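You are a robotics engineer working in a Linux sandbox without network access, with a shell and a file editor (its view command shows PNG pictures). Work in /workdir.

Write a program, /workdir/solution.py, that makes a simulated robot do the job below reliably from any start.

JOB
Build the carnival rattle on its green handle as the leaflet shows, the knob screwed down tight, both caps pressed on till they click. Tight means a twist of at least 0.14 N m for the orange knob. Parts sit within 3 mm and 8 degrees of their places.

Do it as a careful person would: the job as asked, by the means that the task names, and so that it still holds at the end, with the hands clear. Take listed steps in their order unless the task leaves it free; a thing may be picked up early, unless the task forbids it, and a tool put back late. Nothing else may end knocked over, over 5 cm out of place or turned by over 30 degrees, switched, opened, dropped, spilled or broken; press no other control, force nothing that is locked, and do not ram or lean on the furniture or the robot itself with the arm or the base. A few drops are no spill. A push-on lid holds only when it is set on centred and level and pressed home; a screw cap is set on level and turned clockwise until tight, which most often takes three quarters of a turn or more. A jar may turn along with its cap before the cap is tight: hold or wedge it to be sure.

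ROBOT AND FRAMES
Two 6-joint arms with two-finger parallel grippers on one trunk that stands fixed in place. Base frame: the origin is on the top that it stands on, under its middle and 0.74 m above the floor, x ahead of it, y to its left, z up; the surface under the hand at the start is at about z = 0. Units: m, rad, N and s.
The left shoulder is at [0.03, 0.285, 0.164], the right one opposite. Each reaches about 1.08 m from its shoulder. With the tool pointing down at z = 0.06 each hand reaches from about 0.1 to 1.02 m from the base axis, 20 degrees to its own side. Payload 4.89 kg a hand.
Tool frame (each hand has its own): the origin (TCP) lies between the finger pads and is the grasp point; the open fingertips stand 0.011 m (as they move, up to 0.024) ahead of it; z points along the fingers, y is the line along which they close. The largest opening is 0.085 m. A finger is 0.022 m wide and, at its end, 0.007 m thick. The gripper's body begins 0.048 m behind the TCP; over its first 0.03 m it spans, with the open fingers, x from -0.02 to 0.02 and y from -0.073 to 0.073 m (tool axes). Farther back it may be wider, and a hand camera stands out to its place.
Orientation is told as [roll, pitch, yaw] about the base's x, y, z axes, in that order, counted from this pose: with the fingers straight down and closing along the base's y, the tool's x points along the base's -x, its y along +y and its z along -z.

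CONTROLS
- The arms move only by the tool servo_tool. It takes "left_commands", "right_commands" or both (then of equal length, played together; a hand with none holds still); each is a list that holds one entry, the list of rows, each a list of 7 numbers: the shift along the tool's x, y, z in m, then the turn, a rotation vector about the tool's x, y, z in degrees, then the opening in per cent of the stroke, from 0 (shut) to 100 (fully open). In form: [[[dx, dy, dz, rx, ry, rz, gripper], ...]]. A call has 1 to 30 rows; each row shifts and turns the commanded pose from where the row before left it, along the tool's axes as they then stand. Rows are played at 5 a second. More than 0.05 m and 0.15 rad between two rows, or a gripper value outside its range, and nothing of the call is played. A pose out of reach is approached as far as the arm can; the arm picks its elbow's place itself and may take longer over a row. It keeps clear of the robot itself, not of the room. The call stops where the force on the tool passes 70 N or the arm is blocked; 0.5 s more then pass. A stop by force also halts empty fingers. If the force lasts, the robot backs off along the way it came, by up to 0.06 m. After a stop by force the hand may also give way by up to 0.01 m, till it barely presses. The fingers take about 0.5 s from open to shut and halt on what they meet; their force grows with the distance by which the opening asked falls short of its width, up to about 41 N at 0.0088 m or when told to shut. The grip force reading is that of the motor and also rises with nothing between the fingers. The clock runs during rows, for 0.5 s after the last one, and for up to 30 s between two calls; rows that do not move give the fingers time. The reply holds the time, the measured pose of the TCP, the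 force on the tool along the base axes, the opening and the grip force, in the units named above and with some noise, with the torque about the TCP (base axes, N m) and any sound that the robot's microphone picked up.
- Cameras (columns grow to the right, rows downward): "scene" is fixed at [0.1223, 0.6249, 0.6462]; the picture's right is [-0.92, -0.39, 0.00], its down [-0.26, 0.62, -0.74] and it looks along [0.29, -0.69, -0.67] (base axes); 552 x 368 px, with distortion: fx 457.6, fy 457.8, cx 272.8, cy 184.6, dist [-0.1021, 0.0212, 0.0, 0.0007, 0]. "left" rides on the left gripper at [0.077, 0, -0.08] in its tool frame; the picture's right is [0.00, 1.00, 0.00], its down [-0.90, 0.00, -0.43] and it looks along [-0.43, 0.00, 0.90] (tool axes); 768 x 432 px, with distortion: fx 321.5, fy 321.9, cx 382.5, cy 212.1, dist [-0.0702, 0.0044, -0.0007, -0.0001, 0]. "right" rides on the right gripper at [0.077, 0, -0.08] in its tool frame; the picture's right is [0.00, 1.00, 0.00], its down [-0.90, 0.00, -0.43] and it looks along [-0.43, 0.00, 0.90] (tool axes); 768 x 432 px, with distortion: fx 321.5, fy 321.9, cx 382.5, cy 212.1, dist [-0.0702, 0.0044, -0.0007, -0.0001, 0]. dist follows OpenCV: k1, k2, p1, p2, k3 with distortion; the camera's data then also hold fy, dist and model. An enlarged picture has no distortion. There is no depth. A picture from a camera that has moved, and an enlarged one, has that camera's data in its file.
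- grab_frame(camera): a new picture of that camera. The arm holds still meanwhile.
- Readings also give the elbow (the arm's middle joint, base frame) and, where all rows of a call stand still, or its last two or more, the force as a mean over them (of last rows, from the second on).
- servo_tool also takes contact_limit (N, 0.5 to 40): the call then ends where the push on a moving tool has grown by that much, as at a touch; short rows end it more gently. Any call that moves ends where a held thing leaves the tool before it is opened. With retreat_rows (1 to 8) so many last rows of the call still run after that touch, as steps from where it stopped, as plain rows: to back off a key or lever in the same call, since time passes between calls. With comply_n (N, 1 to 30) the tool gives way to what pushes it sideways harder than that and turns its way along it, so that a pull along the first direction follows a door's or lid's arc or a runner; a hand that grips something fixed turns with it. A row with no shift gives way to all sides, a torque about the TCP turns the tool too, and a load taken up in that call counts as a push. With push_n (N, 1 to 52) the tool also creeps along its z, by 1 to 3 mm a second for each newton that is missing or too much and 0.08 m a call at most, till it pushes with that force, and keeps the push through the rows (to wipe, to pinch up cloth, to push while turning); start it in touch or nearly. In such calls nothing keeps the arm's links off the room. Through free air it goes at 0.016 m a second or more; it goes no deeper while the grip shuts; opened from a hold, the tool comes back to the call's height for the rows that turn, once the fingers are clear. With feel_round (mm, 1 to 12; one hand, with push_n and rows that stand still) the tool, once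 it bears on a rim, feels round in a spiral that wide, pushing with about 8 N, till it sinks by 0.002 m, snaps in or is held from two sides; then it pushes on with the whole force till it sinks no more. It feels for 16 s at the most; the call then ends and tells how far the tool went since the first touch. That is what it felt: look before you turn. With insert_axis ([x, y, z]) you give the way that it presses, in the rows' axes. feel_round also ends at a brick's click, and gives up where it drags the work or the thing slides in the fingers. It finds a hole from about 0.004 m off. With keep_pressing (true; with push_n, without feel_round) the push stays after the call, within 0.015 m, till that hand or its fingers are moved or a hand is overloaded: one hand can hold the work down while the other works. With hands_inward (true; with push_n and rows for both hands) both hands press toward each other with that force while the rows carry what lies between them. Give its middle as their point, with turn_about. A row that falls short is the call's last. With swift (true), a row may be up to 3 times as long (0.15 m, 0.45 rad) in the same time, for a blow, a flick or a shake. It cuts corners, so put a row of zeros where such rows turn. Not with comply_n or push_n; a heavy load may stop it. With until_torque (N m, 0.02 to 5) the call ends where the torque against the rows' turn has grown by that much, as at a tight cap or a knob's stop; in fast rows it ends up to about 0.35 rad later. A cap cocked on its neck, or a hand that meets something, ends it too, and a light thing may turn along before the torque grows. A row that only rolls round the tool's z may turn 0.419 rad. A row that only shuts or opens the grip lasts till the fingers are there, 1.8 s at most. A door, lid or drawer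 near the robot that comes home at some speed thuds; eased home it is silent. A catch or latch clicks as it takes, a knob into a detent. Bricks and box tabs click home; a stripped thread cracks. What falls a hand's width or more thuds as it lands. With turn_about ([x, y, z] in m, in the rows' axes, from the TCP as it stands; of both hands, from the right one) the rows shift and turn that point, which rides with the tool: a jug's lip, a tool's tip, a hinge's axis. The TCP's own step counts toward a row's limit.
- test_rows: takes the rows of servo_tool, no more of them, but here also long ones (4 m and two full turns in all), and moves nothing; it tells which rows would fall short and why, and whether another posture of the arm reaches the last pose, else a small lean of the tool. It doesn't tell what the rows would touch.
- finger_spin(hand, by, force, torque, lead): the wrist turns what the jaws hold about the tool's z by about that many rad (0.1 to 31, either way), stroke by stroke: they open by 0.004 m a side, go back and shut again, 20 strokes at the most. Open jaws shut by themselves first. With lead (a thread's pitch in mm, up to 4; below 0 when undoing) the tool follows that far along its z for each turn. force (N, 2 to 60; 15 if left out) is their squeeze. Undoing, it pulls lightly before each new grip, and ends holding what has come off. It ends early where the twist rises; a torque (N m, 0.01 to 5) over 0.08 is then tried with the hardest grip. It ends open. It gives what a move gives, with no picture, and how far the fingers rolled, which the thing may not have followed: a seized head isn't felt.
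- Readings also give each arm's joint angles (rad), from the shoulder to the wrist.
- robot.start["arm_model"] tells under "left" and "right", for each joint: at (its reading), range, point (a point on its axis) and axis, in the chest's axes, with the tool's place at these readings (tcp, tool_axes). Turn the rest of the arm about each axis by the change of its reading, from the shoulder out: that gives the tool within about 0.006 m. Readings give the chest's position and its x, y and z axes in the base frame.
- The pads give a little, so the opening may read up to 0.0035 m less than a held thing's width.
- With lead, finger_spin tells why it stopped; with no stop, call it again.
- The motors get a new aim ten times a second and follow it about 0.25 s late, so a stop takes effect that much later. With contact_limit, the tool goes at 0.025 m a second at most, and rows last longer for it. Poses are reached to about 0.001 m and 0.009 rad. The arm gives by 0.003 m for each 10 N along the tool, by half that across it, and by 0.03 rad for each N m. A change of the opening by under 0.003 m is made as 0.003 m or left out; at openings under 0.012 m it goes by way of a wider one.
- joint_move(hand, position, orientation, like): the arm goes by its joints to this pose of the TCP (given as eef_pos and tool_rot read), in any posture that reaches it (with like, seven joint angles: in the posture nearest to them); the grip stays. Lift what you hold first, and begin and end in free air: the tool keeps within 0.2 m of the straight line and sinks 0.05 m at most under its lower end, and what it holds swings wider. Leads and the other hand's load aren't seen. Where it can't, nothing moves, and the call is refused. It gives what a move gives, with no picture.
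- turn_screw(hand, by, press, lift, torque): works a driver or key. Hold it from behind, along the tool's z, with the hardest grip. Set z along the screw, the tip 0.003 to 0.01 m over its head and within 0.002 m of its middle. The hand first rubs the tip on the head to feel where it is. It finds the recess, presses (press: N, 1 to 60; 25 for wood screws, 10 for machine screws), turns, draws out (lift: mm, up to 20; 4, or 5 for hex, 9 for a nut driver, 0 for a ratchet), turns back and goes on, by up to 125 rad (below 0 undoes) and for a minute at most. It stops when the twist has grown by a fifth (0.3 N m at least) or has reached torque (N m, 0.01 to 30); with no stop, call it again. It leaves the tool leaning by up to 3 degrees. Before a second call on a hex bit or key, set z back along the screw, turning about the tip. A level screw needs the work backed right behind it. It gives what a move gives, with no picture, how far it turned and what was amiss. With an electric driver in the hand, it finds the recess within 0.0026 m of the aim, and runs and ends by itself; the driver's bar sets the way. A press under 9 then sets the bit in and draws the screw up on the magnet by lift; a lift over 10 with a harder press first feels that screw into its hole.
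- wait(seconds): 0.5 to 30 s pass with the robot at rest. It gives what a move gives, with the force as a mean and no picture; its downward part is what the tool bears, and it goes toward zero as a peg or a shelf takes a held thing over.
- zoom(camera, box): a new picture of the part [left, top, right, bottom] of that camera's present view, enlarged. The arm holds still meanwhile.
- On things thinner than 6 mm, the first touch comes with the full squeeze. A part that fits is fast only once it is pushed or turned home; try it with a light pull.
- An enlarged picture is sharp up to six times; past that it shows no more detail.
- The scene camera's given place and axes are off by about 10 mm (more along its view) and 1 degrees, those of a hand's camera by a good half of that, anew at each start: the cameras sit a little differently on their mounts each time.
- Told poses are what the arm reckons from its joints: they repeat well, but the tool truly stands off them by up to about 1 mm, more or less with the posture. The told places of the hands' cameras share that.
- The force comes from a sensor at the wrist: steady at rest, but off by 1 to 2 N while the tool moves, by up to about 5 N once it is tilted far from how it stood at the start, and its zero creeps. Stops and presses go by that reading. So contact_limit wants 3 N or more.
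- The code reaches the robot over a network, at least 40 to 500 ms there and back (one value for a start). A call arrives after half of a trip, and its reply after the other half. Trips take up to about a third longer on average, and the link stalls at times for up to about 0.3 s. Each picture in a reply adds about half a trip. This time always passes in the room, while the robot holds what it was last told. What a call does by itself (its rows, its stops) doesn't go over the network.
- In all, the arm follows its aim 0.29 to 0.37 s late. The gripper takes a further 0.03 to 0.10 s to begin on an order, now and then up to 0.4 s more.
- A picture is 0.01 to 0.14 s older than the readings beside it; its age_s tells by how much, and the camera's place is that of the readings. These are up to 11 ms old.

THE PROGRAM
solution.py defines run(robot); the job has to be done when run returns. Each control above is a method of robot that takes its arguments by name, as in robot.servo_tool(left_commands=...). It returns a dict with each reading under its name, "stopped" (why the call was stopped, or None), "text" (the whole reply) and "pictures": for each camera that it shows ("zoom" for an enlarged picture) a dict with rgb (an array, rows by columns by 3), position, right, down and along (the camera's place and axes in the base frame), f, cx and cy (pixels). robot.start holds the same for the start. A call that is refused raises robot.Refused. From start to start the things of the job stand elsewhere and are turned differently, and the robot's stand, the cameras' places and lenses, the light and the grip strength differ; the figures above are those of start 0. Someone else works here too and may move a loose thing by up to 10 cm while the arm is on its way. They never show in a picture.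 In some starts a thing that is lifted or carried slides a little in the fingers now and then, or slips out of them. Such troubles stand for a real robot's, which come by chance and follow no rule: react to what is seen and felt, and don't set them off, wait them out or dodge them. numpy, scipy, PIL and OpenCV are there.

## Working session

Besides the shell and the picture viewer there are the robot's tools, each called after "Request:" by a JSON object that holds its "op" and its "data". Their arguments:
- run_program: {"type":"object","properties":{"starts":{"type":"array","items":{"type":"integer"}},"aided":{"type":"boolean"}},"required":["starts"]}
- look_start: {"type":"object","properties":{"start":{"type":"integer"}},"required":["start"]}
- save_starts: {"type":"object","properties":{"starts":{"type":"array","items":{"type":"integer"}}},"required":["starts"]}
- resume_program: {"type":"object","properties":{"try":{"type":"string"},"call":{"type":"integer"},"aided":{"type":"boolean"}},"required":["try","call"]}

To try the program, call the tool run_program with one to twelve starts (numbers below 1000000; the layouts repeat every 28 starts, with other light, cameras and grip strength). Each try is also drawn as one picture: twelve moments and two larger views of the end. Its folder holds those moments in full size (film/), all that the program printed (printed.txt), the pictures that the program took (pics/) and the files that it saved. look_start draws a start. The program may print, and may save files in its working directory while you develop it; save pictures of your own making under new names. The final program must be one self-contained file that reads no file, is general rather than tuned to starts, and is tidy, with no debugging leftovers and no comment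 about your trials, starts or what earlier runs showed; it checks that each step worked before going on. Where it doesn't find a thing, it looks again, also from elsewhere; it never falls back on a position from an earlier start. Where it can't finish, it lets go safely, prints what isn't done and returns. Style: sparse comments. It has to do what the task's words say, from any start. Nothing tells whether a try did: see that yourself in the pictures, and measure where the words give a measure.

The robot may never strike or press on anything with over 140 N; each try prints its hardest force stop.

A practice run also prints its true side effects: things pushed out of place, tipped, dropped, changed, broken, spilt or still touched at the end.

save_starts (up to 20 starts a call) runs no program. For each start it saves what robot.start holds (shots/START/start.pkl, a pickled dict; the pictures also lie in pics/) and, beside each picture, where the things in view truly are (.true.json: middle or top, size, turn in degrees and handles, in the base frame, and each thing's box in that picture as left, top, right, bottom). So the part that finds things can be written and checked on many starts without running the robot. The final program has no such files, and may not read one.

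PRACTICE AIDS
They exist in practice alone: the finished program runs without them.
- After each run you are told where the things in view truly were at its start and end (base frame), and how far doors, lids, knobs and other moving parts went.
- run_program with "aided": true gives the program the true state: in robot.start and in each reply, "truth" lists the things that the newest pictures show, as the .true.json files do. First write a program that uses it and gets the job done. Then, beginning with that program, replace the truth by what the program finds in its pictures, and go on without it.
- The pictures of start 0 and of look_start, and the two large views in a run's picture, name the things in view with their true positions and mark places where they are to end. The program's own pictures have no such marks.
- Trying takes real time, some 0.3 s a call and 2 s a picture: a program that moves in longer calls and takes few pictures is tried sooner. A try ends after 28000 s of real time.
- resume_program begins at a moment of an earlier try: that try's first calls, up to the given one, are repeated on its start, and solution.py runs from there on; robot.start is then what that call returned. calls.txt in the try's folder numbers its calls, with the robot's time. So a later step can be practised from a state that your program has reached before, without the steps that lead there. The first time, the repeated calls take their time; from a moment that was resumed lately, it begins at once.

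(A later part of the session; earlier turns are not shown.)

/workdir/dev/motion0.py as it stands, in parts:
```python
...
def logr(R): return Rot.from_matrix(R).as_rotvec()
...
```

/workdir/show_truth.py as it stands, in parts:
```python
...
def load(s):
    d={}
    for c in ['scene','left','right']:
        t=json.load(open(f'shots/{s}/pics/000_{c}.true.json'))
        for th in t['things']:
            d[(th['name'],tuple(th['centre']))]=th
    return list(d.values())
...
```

Request:
{"op": "run_program", "data": {"starts": [0,1,2,5,6,9,24,25], "aided": true}}

```text
start 0: the program ran to its end; ended at 92 s after 86 calls; force stops 0; side effects: none; picture: runs/008_start0/film.png
truly, at the start (base frame, m): blue side plate middle [0.368, 0.122, 0.04], turned -90.0 degrees; yellow cog middle [0.288, -0.091, 0.023], turned -177.0 degrees; purple slotted block middle [0.269, 0.228, 0.023], turned -84.0 degrees; thin wooden tongue middle [0.368, -0.07, 0.026], turned -90.0 degrees; red checked side plate middle [0.368, -0.258, 0.022], turned -90.0 degrees; white washer middle [0.298, -0.205, 0.021], turned -90.0 degrees; orange knob middle [0.319, -0.248, 0.02], turned 16.0 degrees; pink cap middle [0.347, 0.002, 0.017], turned 171.0 degrees; pink cap middle [0.316, 0.002, 0.017], turned 161.0 degrees; rattle leaflet middle [0.549, 0.009, 0.133], turned -92.0 degrees; rattle handle middle [0.238, -0.015, 0.082], turned -90.0 degrees
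truly, at the end (base frame, m): blue side plate middle [0.368, 0.122, 0.04], turned -90.0 degrees; yellow cog middle [0.288, -0.091, 0.023], turned -177.0 degrees; purple slotted block middle [0.269, 0.228, 0.023], turned -84.0 degrees; thin wooden tongue middle [0.368, -0.07, 0.026], turned -90.0 degrees; red checked side plate middle [0.368, -0.258, 0.022], turned -90.0 degrees; white washer middle [0.298, -0.205, 0.021], turned -90.0 degrees; orange knob middle [0.319, -0.248, 0.02], turned 16.0 degrees; pink cap middle [0.347, 0.002, 0.017], turned 171.0 degrees; pink cap middle [0.316, 0.002, 0.017], turned 161.0 degrees; teal painting t-shirt middle [0.52, -0.564, 0.036], its own corners (two of the hem, then the upper outer ends) [[0.599, -0.56, 0.005], [0.527, -0.568, 0.005], [0.471, -0.466, 0.005], [0.575, -0.641, 0.005]], the middle of its top edge [0.436, -0.541, 0.009], 20% lying open; shirt basket middle [0.523, -0.555, 0.045], turned 90.0 degrees; folded teal t-shirt middle [0.263, -0.605, 0.031], turned -89.0 degrees; folded teal t-shirt middle [0.273, -0.601, 0.01], turned -91.0 degrees
H [ 0.238 -0.015  0.   ] [ 0.07723885  0.00033869 -0.08065548] [[ 1.20459760e-03 -9.03558794e-01 -4.28493741e-01]
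 [ 1.00000260e+00  1.24300889e-03  2.07119583e-04]
 [ 2.97592140e-04 -4.28497084e-01  9.03560187e-01]] [ 0.07696285 -0.0021     -0.08134624] [[ 0.0021954  -0.90274139 -0.43020634]
 [ 1.          0.003      -0.001     ]
 [ 0.0023044  -0.43020634  0.90274139]]
left handle [(-180, 'ok'), (-135, 'ok'), (-90, 'ok'), (-45, 'ok'), (0, 'ok'), (45, 'ok'), (90, 'ok'), (135, 'NO'), (180, 'NO')]
left pins [(-180, 'ok'), (-135, 'ok'), (-90, 'ok'), (-45, 'ok'), (0, 'ok'), (45, 'ok'), (90, 'ok'), (135, 'NO'), (180, 'NO')]
[309, 24, 450, 318] (435, 768, 3) 466.1 388.4 279.9
[204, 78, 557, 206] (435, 768, 3) 675.8 388.4 369.5
[311, 20, 453, 316] (435, 768, 3) 462.6 384.6 284.0
[257, 41, 555, 330] (435, 768, 3) 466.7 347.3 258.5
[305, 105, 559, 215] (435, 768, 3) 948.6 231.3 375.4
right handle [(-180, 'NO'), (-135, 'NO'), (-90, 'ok'), (-45, 'ok'), (0, 'ok'), (45, 'ok'), (90, 'ok'), (135, 'ok'), (180, 'ok')]
right pins [(-180, 'NO'), (-135, 'ok'), (-90, 'ok'), (-45, 'ok'), (0, 'ok'), (45, 'ok'), (90, 'ok'), (135, 'ok'), (180, 'ok')]
[316, 24, 456, 317] (435, 768, 3) 467.6 378.6 280.8
[212, 77, 563, 206] (435, 768, 3) 679.6 372.3 371.7
[316, 21, 457, 316] (435, 768, 3) 464.3 377.9 283.4
[212, 39, 508, 328] (435, 768, 3) 467.0 418.9 261.6
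[208, 103, 462, 212] (435, 768, 3) 949.2 530.4 383.0

start 1: the program ran to its end; ended at 85 s after 86 calls; force stops 0; side effects: none; picture: runs/008_start1/film.png
truly, at the start (base frame, m): blue side plate middle [0.418, 0.272, 0.04], turned -90.0 degrees; yellow cog middle [0.352, 0.177, 0.023], turned -134.0 degrees; purple slotted block middle [0.306, 0.312, 0.023], turned 103.0 degrees; thin wooden tongue middle [0.418, 0.08, 0.026], turned -90.0 degrees; red checked side plate middle [0.418, -0.108, 0.022], turned -90.0 degrees; white washer middle [0.348, -0.055, 0.021], turned -90.0 degrees; orange knob middle [0.35, 0.097, 0.02], turned -142.0 degrees; pink cap middle [0.312, -0.014, 0.017], turned 174.0 degrees; pink cap middle [0.344, -0.017, 0.017], turned -61.0 degrees; rattle leaflet middle [0.604, 0.121, 0.133], turned -93.0 degrees; rattle handle middle [0.288, 0.135, 0.082], turned -90.0 degrees; rattle work board middle [0.343, 0.08, 0.05], turned -90.0 degrees
truly, at the end (base frame, m): blue side plate middle [0.418, 0.272, 0.04], turned -90.0 degrees; yellow cog middle [0.352, 0.177, 0.023], turned -134.0 degrees; purple slotted block middle [0.306, 0.312, 0.023], turned 103.0 degrees; thin wooden tongue middle [0.418, 0.08, 0.026], turned -90.0 degrees; red checked side plate middle [0.418, -0.108, 0.022], turned -90.0 degrees; white washer middle [0.348, -0.055, 0.021], turned -90.0 degrees; orange knob middle [0.35, 0.097, 0.02], turned -142.0 degrees; pink cap middle [0.312, -0.014, 0.017], turned 174.0 degrees; pink cap middle [0.344, -0.017, 0.017], turned -61.0 degrees; red tape gun middle [0.187, -0.686, 0.029], turned 10.0 degrees; carton leaflet middle [0.527, -0.97, 0.133], turned -90.0 degrees; folded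 teal t-shirt middle [0.313, -0.455, 0.031], turned -89.0 degrees; brown carton left top flap middle [0.278, -0.86, 0.008], turned to 0.0 degrees (shut 90.0, open 0.0); folded teal t-shirt middle [0.323, -0.451, 0.01], turned -91.0 degrees
truly, parts that move: brown carton left top flap turns from 90 (shut) to 0 (open) degrees: 0 at the start, 0 to 0 on the way, 0 at the end
H [0.288 0.135 0.   ] [ 0.0761  0.0002 -0.0803] [[-4.000e-04 -9.022e-01 -4.312e-01]
 [ 1.000e+00 -6.000e-04  5.000e-04]
 [-7.000e-04 -4.312e-01  9.022e-01]] [ 0.0783  0.0013 -0.0808] [[-3.000e-04 -9.027e-01 -4.304e-01]
 [ 1.000e+00 -4.000e-04  3.000e-04]
 [-5.000e-04 -4.304e-01  9.027e-01]]
left handle [(-180, 'ok'), (-135, 'ok'), (-90, 'ok'), (-45, 'ok'), (0, 'ok'), (45, 'ok'), (90, 'ok'), (135, 'ok'), (180, 'NO')]
left pins [(-180, 'ok'), (-135, 'ok'), (-90, 'ok'), (-45, 'ok'), (0, 'ok'), (45, 'ok'), (90, 'ok'), (135, 'NO'), (180, 'NO')]
[310, 20, 452, 315] (435, 768, 3) 464.3 386.1 284.9
[205, 76, 558, 205] (435, 768, 3) 675.4 386.1 372.7
[311, 20, 453, 315] (435, 768, 3) 464.3 384.6 284.9
[258, 36, 556, 327] (435, 768, 3) 463.3 346.0 264.4
[304, 102, 561, 211] (435, 768, 3) 936.7 231.4 384.1
right handle [(-180, 'NO'), (-135, 'NO'), (-90, 'ok'), (-45, 'ok'), (0, 'ok'), (45, 'ok'), (90, 'ok'), (135, 'ok'), (180, 'ok')]
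right pins [(-180, 'NO'), (-135, 'NO'), (-90, 'ok'), (-45, 'ok'), (0, 'ok'), (45, 'ok'), (90, 'ok'), (135, 'ok'), (180, 'ok')]
[307, 25, 448, 317] (435, 768, 3) 469.3 391.4 280.2
[205, 79, 554, 208] (435, 768, 3) 684.0 390.8 368.1
[309, 26, 449, 317] (435, 768, 3) 471.3 389.2 279.7
[207, 40, 504, 328] (435, 768, 3) 468.1 426.0 260.9
[204, 106, 458, 215] (435, 768, 3) 948.6 542.5 374.0

start 2: the program ran to its end; ended at 86 s after 86 calls; force stops 0; side effects: none; picture: runs/008_start2/film.png
truly, at the start (base frame, m): blue side plate middle [0.418, 0.172, 0.04], turned -90.0 degrees; yellow cog middle [0.288, 0.174, 0.023], turned -131.0 degrees; purple slotted block middle [0.479, -0.04, 0.019], turned -90.0 degrees; thin wooden tongue middle [0.418, -0.02, 0.026], turned -90.0 degrees; red checked side plate middle [0.418, -0.208, 0.022], turned -90.0 degrees; white washer middle [0.348, -0.155, 0.021], turned -90.0 degrees; orange knob middle [0.339, -0.083, 0.02], turned 52.0 degrees; pink cap middle [0.35, 0.056, 0.017], turned 154.0 degrees; pink cap middle [0.283, -0.21, 0.017], turned -90.0 degrees; rattle leaflet middle [0.617, 0.07, 0.133], turned -93.0 degrees; rattle handle middle [0.288, 0.035, 0.082], turned -90.0 degrees; rattle work board middle [0.343, -0.02, 0.05], turned -90.0 degrees; teal painting t-shirt middle [0.57, -0.514, 0.036], its own corners (two of the hem, then the upper outer ends) [[0.649, -0.51, 0.005], [0.577, -0.518, 0.005], [0.521, -0.416, 0.005], [0.625, -0.591, 0.005]], the middle of its top edge [0.486, -0.491, 0.009], 20% lying open; shirt basket middle [0.573, -0.505, 0.045], turned 90.0 degrees
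truly, at the end (base frame, m): blue side plate middle [0.418, 0.172, 0.04], turned -90.0 degrees; yellow cog middle [0.288, 0.174, 0.023], turned -131.0 degrees; purple slotted block middle [0.479, -0.04, 0.019], turned -90.0 degrees; thin wooden tongue middle [0.418, -0.02, 0.026], turned -90.0 degrees; red checked side plate middle [0.418, -0.208, 0.022], turned -90.0 degrees; white washer middle [0.348, -0.155, 0.021], turned -90.0 degrees; orange knob middle [0.339, -0.083, 0.02], turned 52.0 degrees; pink cap middle [0.35, 0.056, 0.017], turned 154.0 degrees; pink cap middle [0.283, -0.21, 0.017], turned -90.0 degrees; folded teal t-shirt middle [0.313, -0.555, 0.031], turned -89.0 degrees; folded teal t-shirt middle [0.323, -0.551, 0.01], turned -91.0 degrees; teal painting t-shirt middle [0.57, -0.514, 0.036], its own corners (two of the hem, then the upper outer ends) [[0.649, -0.51, 0.005], [0.577, -0.518, 0.005], [0.521, -0.416, 0.005], [0.625, -0.591, 0.005]], the middle of its top edge [0.486, -0.491, 0.009], 20% lying open; red tape gun middle [0.187, -0.786, 0.029], turned 10.0 degrees; shirt basket middle [0.573, -0.505, 0.045], turned 90.0 degrees
H [0.288 0.035 0.   ] [ 0.0766 -0.0005 -0.0803] [[-7.000e-04 -9.025e-01 -4.308e-01]
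 [ 1.000e+00 -4.000e-04 -9.000e-04]
 [ 6.000e-04 -4.308e-01  9.025e-01]] [ 0.0763  0.0015 -0.0811] [[-7.000e-04 -9.027e-01 -4.304e-01]
 [ 1.000e+00 -5.000e-04 -5.000e-04]
 [ 2.000e-04 -4.304e-01  9.027e-01]]
left handle [(-180, 'ok'), (-135, 'ok'), (-90, 'ok'), (-45, 'ok'), (0, 'ok'), (45, 'ok'), (90, 'ok'), (135, 'NO'), (180, 'NO')]
left pins [(-180, 'ok'), (-135, 'ok'), (-90, 'ok'), (-45, 'ok'), (0, 'ok'), (45, 'ok'), (90, 'ok'), (135, 'NO'), (180, 'NO')]
[313, 21, 454, 317] (435, 768, 3) 462.8 382.4 282.5
[206, 77, 560, 207] (435, 768, 3) 673.7 382.7 369.1
[312, 20, 454, 316] (435, 768, 3) 462.6 383.1 284.0
[260, 37, 560, 328] (435, 768, 3) 462.6 341.3 262.8
[305, 103, 560, 212] (435, 768, 3) 944.6 230.3 382.3
right handle [(-180, 'NO'), (-135, 'NO'), (-90, 'ok'), (-45, 'ok'), (0, 'ok'), (45, 'ok'), (90, 'ok'), (135, 'ok'), (180, 'ok')]
right pins [(-180, 'NO'), (-135, 'ok'), (-90, 'ok'), (-45, 'ok'), (0, 'ok'), (45, 'ok'), (90, 'ok'), (135, 'ok'), (180, 'ok')]
[310, 20, 450, 314] (435, 768, 3) 465.8 387.6 285.9
[203, 76, 554, 204] (435, 768, 3) 679.4 392.9 374.9
[307, 19, 448, 314] (435, 768, 3) 464.0 391.3 286.5
[205, 38, 503, 326] (435, 768, 3) 467.8 428.4 264.0
[202, 102, 457, 212] (435, 768, 3) 944.0 546.5 383.9

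start 5: the program ran to its end; ended at 84 s after 86 calls; force stops 0; side effects: none; picture: runs/008_start5/film.png
truly, at the start (base frame, m): blue side plate middle [0.368, 0.122, 0.04], turned -90.0 degrees; yellow cog middle [0.299, -0.005, 0.023], turned 30.0 degrees; purple slotted block middle [0.329, 0.244, 0.019], turned 49.0 degrees; thin wooden tongue middle [0.368, -0.07, 0.026], turned -90.0 degrees; red checked side plate middle [0.368, -0.258, 0.022], turned -90.0 degrees; white washer middle [0.298, -0.205, 0.021], turned -90.0 degrees; orange knob middle [0.317, -0.063, 0.02], turned -154.0 degrees; pink cap middle [0.212, -0.194, 0.017], turned -179.0 degrees; rattle leaflet middle [0.566, 0.012, 0.133], turned -85.0 degrees
truly, at the end (base frame, m): blue side plate middle [0.368, 0.122, 0.04], turned -90.0 degrees; yellow cog middle [0.299, -0.005, 0.023], turned 30.0 degrees; purple slotted block middle [0.329, 0.244, 0.019], turned 49.0 degrees; thin wooden tongue middle [0.368, -0.07, 0.026], turned -90.0 degrees; red checked side plate middle [0.368, -0.258, 0.022], turned -90.0 degrees; white washer middle [0.298, -0.205, 0.021], turned -90.0 degrees; orange knob middle [0.317, -0.063, 0.02], turned -154.0 degrees; pink cap middle [0.265, -0.096, 0.017], turned 171.0 degrees; teal painting t-shirt middle [0.52, -0.564, 0.036], its own corners (two of the hem, then the upper outer ends) [[0.599, -0.56, 0.005], [0.527, -0.568, 0.005], [0.471, -0.466, 0.005], [0.575, -0.641, 0.005]], the middle of its top edge [0.436, -0.541, 0.009], 20% lying open; shirt basket middle [0.523, -0.555, 0.045], turned 90.0 degrees; folded teal t-shirt middle [0.263, -0.605, 0.031], turned -89.0 degrees; folded teal t-shirt middle [0.273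, -0.601, 0.01], turned -91.0 degrees
H [ 0.238 -0.015  0.   ] [ 0.07683905 -0.00095833 -0.08055708] [[ 1.49339700e-03 -9.03260395e-01 -4.29294539e-01]
 [ 1.00000541e+00  1.18788154e-03  8.90506680e-04]
 [-3.02983035e-04 -4.29292707e-01  9.03167131e-01]] [ 0.07573805  0.0013     -0.08105164] [[ 2.50179500e-03 -9.02961195e-01 -4.29694938e-01]
 [ 1.00000000e+00  2.60000000e-03  3.00000000e-04]
 [ 8.94998203e-04 -4.29694938e-01  9.02961195e-01]]
left handle [(-180, 'ok'), (-135, 'ok'), (-90, 'ok'), (-45, 'ok'), (0, 'ok'), (45, 'ok'), (90, 'ok'), (135, 'NO'), (180, 'NO')]
left pins [(-180, 'ok'), (-135, 'ok'), (-90, 'ok'), (-45, 'ok'), (0, 'ok'), (45, 'ok'), (90, 'ok'), (135, 'NO'), (180, 'NO')]
[315, 22, 456, 317] (435, 768, 3) 464.3 379.4 281.9
[208, 78, 558, 206] (435, 768, 3) 681.6 382.7 370.8
[313, 22, 454, 317] (435, 768, 3) 464.4 382.4 282.0
[260, 40, 559, 329] (435, 768, 3) 466.2 341.8 260.1
[306, 104, 561, 215] (435, 768, 3) 944.6 227.2 376.5
right handle [(-180, 'NO'), (-135, 'NO'), (-90, 'ok'), (-45, 'ok'), (0, 'ok'), (45, 'ok'), (90, 'ok'), (135, 'ok'), (180, 'ok')]
right pins [(-180, 'NO'), (-135, 'ok'), (-90, 'ok'), (-45, 'ok'), (0, 'ok'), (45, 'ok'), (90, 'ok'), (135, 'ok'), (180, 'ok')]
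[309, 21, 449, 315] (435, 768, 3) 465.9 389.1 284.5
[204, 76, 555, 203] (435, 768, 3) 679.4 390.6 375.7
[309, 21, 449, 315] (435, 768, 3) 465.9 389.1 284.5
[204, 36, 502, 326] (435, 768, 3) 464.3 429.6 265.3
[203, 102, 459, 211] (435, 768, 3) 940.5 541.3 384.7

start 6: the program ran to its end; ended at 110 s after 84 calls; force stops 0; side effects: none; picture: runs/008_start6/film.png
truly, at the start (base frame, m): blue side plate middle [0.318, 0.122, 0.04], turned -90.0 degrees; yellow cog middle [0.199, 0.081, 0.023], turned -122.0 degrees; thin wooden tongue middle [0.318, -0.07, 0.026], turned -90.0 degrees; red checked side plate middle [0.318, -0.258, 0.022], turned -90.0 degrees; white washer middle [0.248, -0.205, 0.021], turned -90.0 degrees; orange knob middle [0.154, -0.272, 0.02], turned 106.0 degrees; pink cap middle [0.249, 0.087, 0.017], turned 155.0 degrees; pink cap middle [0.286, -0.1, 0.017], turned -166.0 degrees; rattle leaflet middle [0.509, -0.159, 0.133], turned -83.0 degrees; teal painting t-shirt middle [0.47, -0.564, 0.036], its own corners (two of the hem, then the upper outer ends) [[0.549, -0.56, 0.005], [0.477, -0.568, 0.005], [0.421, -0.466, 0.005], [0.525, -0.641, 0.005]], the middle of its top edge [0.386, -0.541, 0.009], 20% lying open; shirt basket middle [0.473, -0.555, 0.045], turned 90.0 degrees
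truly, at the end (base frame, m): blue side plate middle [0.318, 0.122, 0.04], turned -90.0 degrees; yellow cog middle [0.199, 0.081, 0.023], turned -122.0 degrees; purple slotted block middle [0.187, 0.2, 0.023], turned 68.0 degrees; thin wooden tongue middle [0.318, -0.07, 0.026], turned -90.0 degrees; red checked side plate middle [0.318, -0.258, 0.022], turned -90.0 degrees; white washer middle [0.248, -0.205, 0.021], turned -90.0 degrees; orange knob middle [0.154, -0.272, 0.02], turned 106.0 degrees; pink cap middle [0.249, 0.087, 0.017], turned 155.0 degrees; pink cap middle [0.286, -0.1, 0.017], turned -166.0 degrees; teal painting t-shirt middle [0.47, -0.564, 0.036], its own corners (two of the hem, then the upper outer ends) [[0.549, -0.56, 0.005], [0.477, -0.568, 0.005], [0.421, -0.466, 0.005], [0.525, -0.641, 0.005]], the middle of its top edge [0.386, -0.541, 0.009], 20% lying open; shirt basket middle [0.473, -0.555, 0.045], turned 90.0 degrees; folded teal t-shirt middle [0.213, -0.605, 0.031], turned -89.0 degrees; folded teal t-shirt middle [0.223, -0.601, 0.01], turned -91.0 degrees
H [ 0.188 -0.015  0.   ] [ 0.0772 -0.0005 -0.0805] [[ 1.500e-03 -9.022e-01 -4.313e-01]
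 [ 1.000e+00  1.600e-03  2.000e-04]
 [ 5.000e-04 -4.313e-01  9.022e-01]] [ 0.07559865  0.0007512  -0.0809    ] [[-2.00002267e-04 -9.02301995e-01 -4.31099738e-01]
 [ 1.00000160e+00  9.53974031e-05 -5.62200025e-04]
 [ 6.00000000e-04 -4.31100000e-01  9.02300000e-01]]
left handle [(-180, 'ok'), (-135, 'ok'), (-90, 'ok'), (-45, 'ok'), (0, 'ok'), (45, 'ok'), (90, 'ok'), (135, 'NO'), (180, 'NO')]
left pins [(-180, 'ok'), (-135, 'ok'), (-90, 'ok'), (-45, 'ok'), (0, 'ok'), (45, 'ok'), (90, 'ok'), (135, 'NO'), (180, 'NO')]
[314, 24, 454, 316] (435, 768, 3) 469.4 381.6 281.7
[209, 78, 559, 207] (435, 768, 3) 681.8 380.3 369.8
[312, 22, 453, 316] (435, 768, 3) 466.1 383.9 282.9
[259, 39, 558, 327] (435, 768, 3) 468.1 343.3 262.5
[306, 104, 561, 214] (435, 768, 3) 944.6 227.2 377.9
right handle [(-180, 'NO'), (-135, 'NO'), (-90, 'ok'), (-45, 'ok'), (0, 'ok'), (45, 'ok'), (90, 'ok'), (135, 'ok'), (180, 'ok')]
right pins [(-180, 'NO'), (-135, 'ok'), (-90, 'ok'), (-45, 'ok'), (0, 'ok'), (45, 'ok'), (90, 'ok'), (135, 'ok'), (180, 'ok')]
[309, 20, 450, 315] (435, 768, 3) 464.3 388.3 284.9
[204, 76, 555, 204] (435, 768, 3) 679.4 390.6 374.7
[311, 20, 452, 315] (435, 768, 3) 464.3 385.3 284.9
[204, 36, 503, 326] (435, 768, 3) 464.3 428.9 265.3
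[202, 101, 459, 210] (435, 768, 3) 936.3 542.4 387.1

start 9: the program ran to its end; ended at 74 s after 86 calls; force stops 0; side effects: none; picture: runs/008_start9/film.png
truly, at the start (base frame, m): blue side plate middle [0.418, 0.172, 0.04], turned -90.0 degrees; yellow cog middle [0.268, -0.022, 0.023], turned -46.0 degrees; purple slotted block middle [0.331, 0.243, 0.023], turned 159.0 degrees; thin wooden tongue middle [0.418, -0.02, 0.026], turned -90.0 degrees; red checked side plate middle [0.418, -0.208, 0.022], turned -90.0 degrees; white washer middle [0.348, -0.155, 0.021], turned -90.0 degrees; orange knob middle [0.339, -0.015, 0.02], turned 139.0 degrees; pink cap middle [0.365, -0.124, 0.017], turned 166.0 degrees; pink cap middle [0.393, -0.035, 0.017], turned -147.0 degrees; rattle leaflet middle [0.616, -0.093, 0.133], turned -90.0 degrees; rattle work board middle [0.343, -0.02, 0.05], turned -90.0 degrees; rattle handle middle [0.288, 0.035, 0.082], turned -90.0 degrees
truly, at the end (base frame, m): blue side plate middle [0.418, 0.172, 0.04], turned -90.0 degrees; yellow cog middle [0.268, -0.022, 0.023], turned -46.0 degrees; purple slotted block middle [0.331, 0.243, 0.023], turned 159.0 degrees; thin wooden tongue middle [0.418, -0.02, 0.026], turned -90.0 degrees; red checked side plate middle [0.418, -0.208, 0.022], turned -90.0 degrees; white washer middle [0.348, -0.155, 0.021], turned -90.0 degrees; orange knob middle [0.339, -0.015, 0.02], turned 139.0 degrees; pink cap middle [0.365, -0.124, 0.017], turned 166.0 degrees; pink cap middle [0.393, -0.035, 0.017], turned -147.0 degrees; folded teal t-shirt middle [0.313, -0.555, 0.031], turned -89.0 degrees; folded teal t-shirt middle [0.323, -0.551, 0.01], turned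 -91.0 degrees; teal painting t-shirt middle [0.57, -0.514, 0.036], its own corners (two of the hem, then the upper outer ends) [[0.649, -0.51, 0.005], [0.577, -0.518, 0.005], [0.521, -0.416, 0.005], [0.625, -0.591, 0.005]], the middle of its top edge [0.486, -0.491, 0.009], 20% lying open; red tape gun middle [0.187, -0.786, 0.029], turned 10.0 degrees; shirt basket middle [0.573, -0.505, 0.045], turned 90.0 degrees
H [0.288 0.035 0.   ] [ 0.0761 -0.0004 -0.0805] [[ 1.600e-03 -9.026e-01 -4.305e-01]
 [ 1.000e+00  9.000e-04  1.900e-03]
 [-1.300e-03 -4.305e-01  9.026e-01]] [ 0.0775      0.0016622  -0.08109684] [[ 2.10000000e-03 -9.02200000e-01 -4.31400000e-01]
 [ 1.00000200e+00  1.86279742e-03  8.95595803e-04]
 [ 2.66666560e-09 -4.31397137e-01  9.02203596e-01]]
left handle [(-180, 'ok'), (-135, 'ok'), (-90, 'ok'), (-45, 'ok'), (0, 'ok'), (45, 'ok'), (90, 'ok'), (135, 'NO'), (180, 'NO')]
left pins [(-180, 'ok'), (-135, 'ok'), (-90, 'ok'), (-45, 'ok'), (0, 'ok'), (45, 'ok'), (90, 'ok'), (135, 'NO'), (180, 'NO')]
[312, 21, 453, 315] (435, 768, 3) 465.9 383.9 284.5
[206, 77, 557, 205] (435, 768, 3) 679.6 386.1 372.5
[310, 18, 452, 314] (435, 768, 3) 462.5 386.1 286.9
[259, 37, 558, 327] (435, 768, 3) 464.6 343.6 263.7
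[304, 101, 560, 212] (435, 768, 3) 940.5 232.4 384.7
right handle [(-180, 'NO'), (-135, 'NO'), (-90, 'ok'), (-45, 'ok'), (0, 'ok'), (45, 'ok'), (90, 'ok'), (135, 'ok'), (180, 'ok')]
right pins [(-180, 'NO'), (-135, 'ok'), (-90, 'ok'), (-45, 'ok'), (0, 'ok'), (45, 'ok'), (90, 'ok'), (135, 'ok'), (180, 'ok')]
[306, 23, 447, 316] (435, 768, 3) 467.6 392.9 282.3
[203, 77, 555, 206] (435, 768, 3) 677.6 391.8 371.2
[309, 24, 449, 317] (435, 768, 3) 467.8 389.2 280.9
[204, 40, 501, 328] (435, 768, 3) 467.8 430.6 260.9
[203, 103, 458, 213] (435, 768, 3) 944.3 543.6 381.0

start 24: the program ran to its end; ended at 86 s after 84 calls; force stops 0; side effects: none; picture: runs/008_start24/film.png
truly, at the start (base frame, m): blue side plate middle [0.368, 0.072, 0.04], turned -90.0 degrees; yellow cog middle [0.311, -0.056, 0.023], turned 4.0 degrees; purple slotted block middle [0.217, 0.123, 0.023], turned -154.0 degrees; thin wooden tongue middle [0.368, -0.12, 0.026], turned -90.0 degrees; red checked side plate middle [0.368, -0.308, 0.022], turned -90.0 degrees; white washer middle [0.298, -0.255, 0.021], turned -90.0 degrees; orange knob middle [0.334, -0.164, 0.02], turned -155.0 degrees; rattle leaflet middle [0.559, -0.036, 0.133], turned -84.0 degrees; teal painting t-shirt middle [0.52, -0.614, 0.036], its own corners (two of the hem, then the upper outer ends) [[0.599, -0.61, 0.005], [0.527, -0.618, 0.005], [0.471, -0.516, 0.005], [0.575, -0.691, 0.005]], the middle of its top edge [0.436, -0.591, 0.009], 20% lying open; shirt basket middle [0.523, -0.605, 0.045], turned 90.0 degrees; rattle handle middle [0.238, -0.065, 0.082], turned -90.0 degrees; rattle work board middle [0.293, -0.12, 0.05], turned -90.0 degrees; folded teal t-shirt middle [0.263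, -0.655, 0.031], turned -89.0 degrees
truly, at the end (base frame, m): blue side plate middle [0.368, 0.072, 0.04], turned -90.0 degrees; yellow cog middle [0.311, -0.056, 0.023], turned 4.0 degrees; purple slotted block middle [0.217, 0.123, 0.023], turned -154.0 degrees; thin wooden tongue middle [0.368, -0.12, 0.026], turned -90.0 degrees; red checked side plate middle [0.368, -0.308, 0.022], turned -90.0 degrees; white washer middle [0.298, -0.255, 0.021], turned -90.0 degrees; orange knob middle [0.334, -0.164, 0.02], turned -155.0 degrees; pink cap middle [0.28, -0.125, 0.017], turned 34.0 degrees; teal painting t-shirt middle [0.52, -0.614, 0.036], its own corners (two of the hem, then the upper outer ends) [[0.599, -0.61, 0.005], [0.527, -0.618, 0.005], [0.471, -0.516, 0.005], [0.575, -0.691, 0.005]], the middle of its top edge [0.436, -0.591, 0.009], 20% lying open; shirt basket middle [0.523, -0.605, 0.045], turned 90.0 degrees; folded teal t-shirt middle [0.263, -0.655, 0.031], turned -89.0 degrees; folded teal t-shirt middle [0.273, -0.651, 0.01], turned -91.0 degrees
H [ 0.238 -0.065  0.   ] [ 0.0763  0.0008 -0.0808] [[ 8.000e-04 -9.023e-01 -4.312e-01]
 [ 1.000e+00  0.000e+00  1.600e-03]
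 [-1.400e-03 -4.312e-01  9.023e-01]] [ 0.07883804 -0.0003     -0.08105784] [[ 1.69659660e-03 -9.02562596e-01 -4.30395737e-01]
 [ 1.00000000e+00  8.00000000e-04  2.30000000e-03]
 [-1.70339660e-03 -4.30395737e-01  9.02562596e-01]]
left handle [(-180, 'ok'), (-135, 'ok'), (-90, 'ok'), (-45, 'ok'), (0, 'ok'), (45, 'ok'), (90, 'ok'), (135, 'NO'), (180, 'NO')]
left pins [(-180, 'ok'), (-135, 'ok'), (-90, 'ok'), (-45, 'ok'), (0, 'ok'), (45, 'NO'), (90, 'NO'), (135, 'NO'), (180, 'NO')]
[310, 21, 451, 315] (435, 768, 3) 465.9 386.9 284.5
[204, 75, 555, 204] (435, 768, 3) 679.4 390.6 375.8
[310, 21, 450, 316] (435, 768, 3) 464.3 387.7 283.4
[257, 37, 554, 327] (435, 768, 3) 465.0 348.2 263.7
[303, 102, 559, 212] (435, 768, 3) 940.8 235.3 383.3
right handle [(-180, 'NO'), (-135, 'NO'), (-90, 'ok'), (-45, 'ok'), (0, 'ok'), (45, 'ok'), (90, 'ok'), (135, 'ok'), (180, 'ok')]
right pins [(-180, 'NO'), (-135, 'ok'), (-90, 'ok'), (-45, 'ok'), (0, 'ok'), (45, 'ok'), (90, 'ok'), (135, 'ok'), (180, 'ok')]
[312, 27, 452, 318] (435, 768, 3) 471.3 384.6 278.1
[208, 81, 556, 209] (435, 768, 3) 686.4 384.9 365.2
[313, 26, 453, 318] (435, 768, 3) 469.6 383.1 278.7
[208, 42, 504, 329] (435, 768, 3) 470.0 425.3 258.8
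[205, 105, 459, 214] (435, 768, 3) 948.9 539.6 376.9

start 25: the program ran to its end; ended at 81 s after 86 calls; force stops 0; side effects: none; picture: runs/008_start25/film.png
truly, at the start (base frame, m): blue side plate middle [0.368, 0.072, 0.04], turned -90.0 degrees; yellow cog middle [0.258, 0.017, 0.023], turned -113.0 degrees; purple slotted block middle [0.281, 0.197, 0.019], turned -126.0 degrees; thin wooden tongue middle [0.368, -0.12, 0.026], turned -90.0 degrees; red checked side plate middle [0.368, -0.308, 0.022], turned -90.0 degrees; white washer middle [0.298, -0.255, 0.021], turned -90.0 degrees; orange knob middle [0.325, -0.134, 0.02], turned -170.0 degrees; pink cap middle [0.209, -0.097, 0.017], turned -162.0 degrees; pink cap middle [0.204, -0.272, 0.017], turned 14.0 degrees; rattle leaflet middle [0.554, -0.116, 0.133], turned -87.0 degrees; teal painting t-shirt middle [0.52, -0.614, 0.036], its own corners (two of the hem, then the upper outer ends) [[0.599, -0.61, 0.005], [0.527, -0.618, 0.005], [0.471, -0.516, 0.005], [0.575, -0.691, 0.005]], the middle of its top edge [0.436, -0.591, 0.009], 20% lying open; shirt basket middle [0.523, -0.605, 0.045], turned 90.0 degrees; folded teal t-shirt middle [0.263, -0.655, 0.031], turned -89.0 degrees; folded teal t-shirt middle [0.273, -0.651, 0.01], turned -91.0 degrees; rattle handle middle [0.238, -0.065, 0.082], turned -90.0 degrees
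truly, at the end (base frame, m): blue side plate middle [0.368, 0.072, 0.04], turned -90.0 degrees; yellow cog middle [0.258, 0.017, 0.023], turned -113.0 degrees; purple slotted block middle [0.281, 0.197, 0.019], turned -126.0 degrees; thin wooden tongue middle [0.368, -0.12, 0.026], turned -90.0 degrees; red checked side plate middle [0.368, -0.308, 0.022], turned -90.0 degrees; white washer middle [0.298, -0.255, 0.021], turned -90.0 degrees; orange knob middle [0.325, -0.134, 0.02], turned -170.0 degrees; teal painting t-shirt middle [0.52, -0.614, 0.036], its own corners (two of the hem, then the upper outer ends) [[0.599, -0.61, 0.005], [0.527, -0.618, 0.005], [0.471, -0.516, 0.005], [0.575, -0.691, 0.005]], the middle of its top edge [0.436, -0.591, 0.009], 20% lying open; shirt basket middle [0.523, -0.605, 0.045], turned 90.0 degrees; folded teal t-shirt middle [0.263, -0.655, 0.031], turned -89.0 degrees; folded teal t-shirt middle [0.273, -0.651, 0.01], turned -91.0 degrees
H [ 0.238 -0.065  0.   ] [ 0.0767 -0.0005 -0.0807] [[-7.000e-04 -9.031e-01 -4.296e-01]
 [ 1.000e+00 -6.000e-04 -6.000e-04]
 [ 3.000e-04 -4.296e-01  9.031e-01]] [ 0.07613649  0.00113078 -0.0804576 ] [[-2.59379227e-03 -9.02662392e-01 -4.30388672e-01]
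 [ 1.00000122e+00 -2.72516993e-03 -2.53721809e-04]
 [-8.94807583e-04 -4.30388080e-01  9.02670818e-01]]
left handle [(-180, 'ok'), (-135, 'ok'), (-90, 'ok'), (-45, 'ok'), (0, 'ok'), (45, 'ok'), (90, 'ok'), (135, 'NO'), (180, 'NO')]
left pins [(-180, 'ok'), (-135, 'ok'), (-90, 'ok'), (-45, 'ok'), (0, 'ok'), (45, 'NO'), (90, 'NO'), (135, 'NO'), (180, 'NO')]
[313, 22, 454, 316] (435, 768, 3) 465.9 382.4 282.9
[208, 77, 560, 206] (435, 768, 3) 677.6 380.5 371.0
[313, 22, 454, 316] (435, 768, 3) 465.9 382.4 282.9
[259, 37, 558, 327] (435, 768, 3) 464.6 343.6 263.7
[305, 104, 560, 213] (435, 768, 3) 944.6 230.3 379.5
right handle [(-180, 'NO'), (-135, 'NO'), (-90, 'ok'), (-45, 'ok'), (0, 'ok'), (45, 'ok'), (90, 'ok'), (135, 'ok'), (180, 'ok')]
right pins [(-180, 'NO'), (-135, 'ok'), (-90, 'ok'), (-45, 'ok'), (0, 'ok'), (45, 'ok'), (90, 'ok'), (135, 'ok'), (180, 'ok')]
[309, 21, 450, 315] (435, 768, 3) 465.9 388.4 284.5
[205, 76, 556, 206] (435, 768, 3) 679.4 388.4 372.5
[310, 19, 451, 313] (435, 768, 3) 465.8 386.9 287.4
[205, 38, 504, 327] (435, 768, 3) 466.1 427.5 263.0
[202, 102, 459, 213] (435, 768, 3) 936.7 542.3 381.3
```

```bash
cd /workdir; ls runs; cat runs/008_start6/printed.txt
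```

```text
003_start0
004_start0
005_start0
006_start0
007_start1
007_start2
008_start0
008_start1
008_start2
008_start24
008_start25
008_start5
008_start6
008_start9
H [ 0.188 -0.015  0.   ] [ 0.0772 -0.0005 -0.0805] [[ 1.500e-03 -9.022e-01 -4.313e-01]
 [ 1.000e+00  1.600e-03  2.000e-04]
 [ 5.000e-04 -4.313e-01  9.022e-01]] [ 0.07559865  0.0007512  -0.0809    ] [[-2.00002267e-04 -9.02301995e-01 -4.31099738e-01]
 [ 1.00000160e+00  9.53974031e-05 -5.62200025e-04]
 [ 6.00000000e-04 -4.31100000e-01  9.02300000e-01]]
left handle [(-180, 'ok'), (-135, 'ok'), (-90, 'ok'), (-45, 'ok'), (0, 'ok'), (45, 'ok'), (90, 'ok'), (135, 'NO'), (180, 'NO')]
left pins [(-180, 'ok'), (-135, 'ok'), (-90, 'ok'), (-45, 'ok'), (0, 'ok'), (45, 'ok'), (90, 'ok'), (135, 'NO'), (180, 'NO')]
[314, 24, 454, 316] (435, 768, 3) 469.4 381.6 281.7
[209, 78, 559, 207] (435, 768, 3) 681.8 380.3 369.8
[312, 22, 453, 316] (435, 768, 3) 466.1 383.9 282.9
[259, 39, 558, 327] (435, 768, 3) 468.1 343.3 262.5
[306, 104, 561, 214] (435, 768, 3) 944.6 227.2 377.9
right handle [(-180, 'NO'), (-135, 'NO'), (-90, 'ok'), (-45, 'ok'), (0, 'ok'), (45, 'ok'), (90, 'ok'), (135, 'ok'), (180, 'ok')]
right pins [(-180, 'NO'), (-135, 'ok'), (-90, 'ok'), (-45, 'ok'), (0, 'ok'), (45, 'ok'), (90, 'ok'), (135, 'ok'), (180, 'ok')]
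[309, 20, 450, 315] (435, 768, 3) 464.3 388.3 284.9
[204, 76, 555, 204] (435, 768, 3) 679.4 390.6 374.7
[311, 20, 452, 315] (435, 768, 3) 464.3 385.3 284.9
[204, 36, 503, 326] (435, 768, 3) 464.3 428.9 265.3
[202, 101, 459, 210] (435, 768, 3) 936.3 542.4 387.1
```

```bash
cd /workdir; cat > dev/an3.py <<'E'
import sys,pickle,numpy as np,cv2
sys.path.insert(0,'dev')
from motion0 import *
np.set_printoptions(suppress=True,linewidth=200,precision=2)
D=pickle.load(open('runs/008_start0/log.pkl','rb'))
for l in D['log']:
    p=l['pic'];Rc=np.stack([p[k] for k in('right','down','along')],1)
    m=l['R'].T@Rc
    if l['tag']=='survey': m0=m
    print(l['arm'],l['tag'][:8],l['R'].T@(p['position']-l['p'])*1e3,np.degrees(logr(m@m0.T)))
ims=[]
for s in[0,1,2,5,6,9,24,25]:
    D=pickle.load(open(f'runs/008_start{s}/log.pkl','rb'))
    S=[l['pic']['rgb'][::-1,::-1] for l in D['log'] if l['tag']=='survey']
    ims.append(S[s%2])
im=np.vstack([np.hstack(ims[i:i+2]) for i in range(0,8,2)])
cv2.imwrite('/tmp/m.png',im[...,::-1])
E
python3 dev/an3.py
```

```text
left survey [ 77.56   0.65 -80.07] [ 0. -0. -0.]
left cal [ 76.62   0.45 -80.28] [-0.19 -0.1   0.01]
left cal [ 77.74   0.46 -80.75] [-0.06  0.03 -0.02]
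left cal [ 77.5   -0.48 -80.59] [-0.02 -0.11 -0.05]
left cal [ 78.07  -0.15 -80.18] [ 0.02 -0.08  0.02]
left cal [ 77.71   0.28 -80.55] [-0.02 -0.01 -0.06]
left blue sid [ 77.76   0.36 -80.4 ] [-0.12 -0.04 -0.02]
left purple s [ 77.72  -0.06 -80.6 ] [-0.12  0.01 -0.01]
left yellow c [ 77.49   0.6  -80.48] [ 0.   -0.    0.01]
right survey [ 77.3   -2.4  -81.14] [ 0.  0. -0.]
right cal [ 74.76  -0.03 -81.35] [-0.03 -0.19 -0.02]
right cal [ 76.8   -1.75 -81.2 ] [ 0.09 -0.04  0.06]
right cal [ 79.2   -0.25 -81.  ] [-0.08 -0.16  0.03]
right cal [ 78.54  -1.29 -81.4 ] [-0.03 -0.01  0.06]
right cal [ 77.12  -1.3  -81.71] [ 0.08 -0.08  0.01]
right thin woo [ 77.4   -2.26 -80.98] [ 0.01 -0.18 -0.01]
right pink cap [ 76.82  -1.96 -81.11] [ 0.01 -0.09 -0.01]
right orange k [ 76.68  -2.24 -81.56] [0.06 0.14 0.02]
right white wa [ 76.9   -2.   -81.27] [-0.02 -0.1   0.03]
right red chec [ 77.35  -1.84 -81.5 ] [ 0.06 -0.08  0.  ]
```

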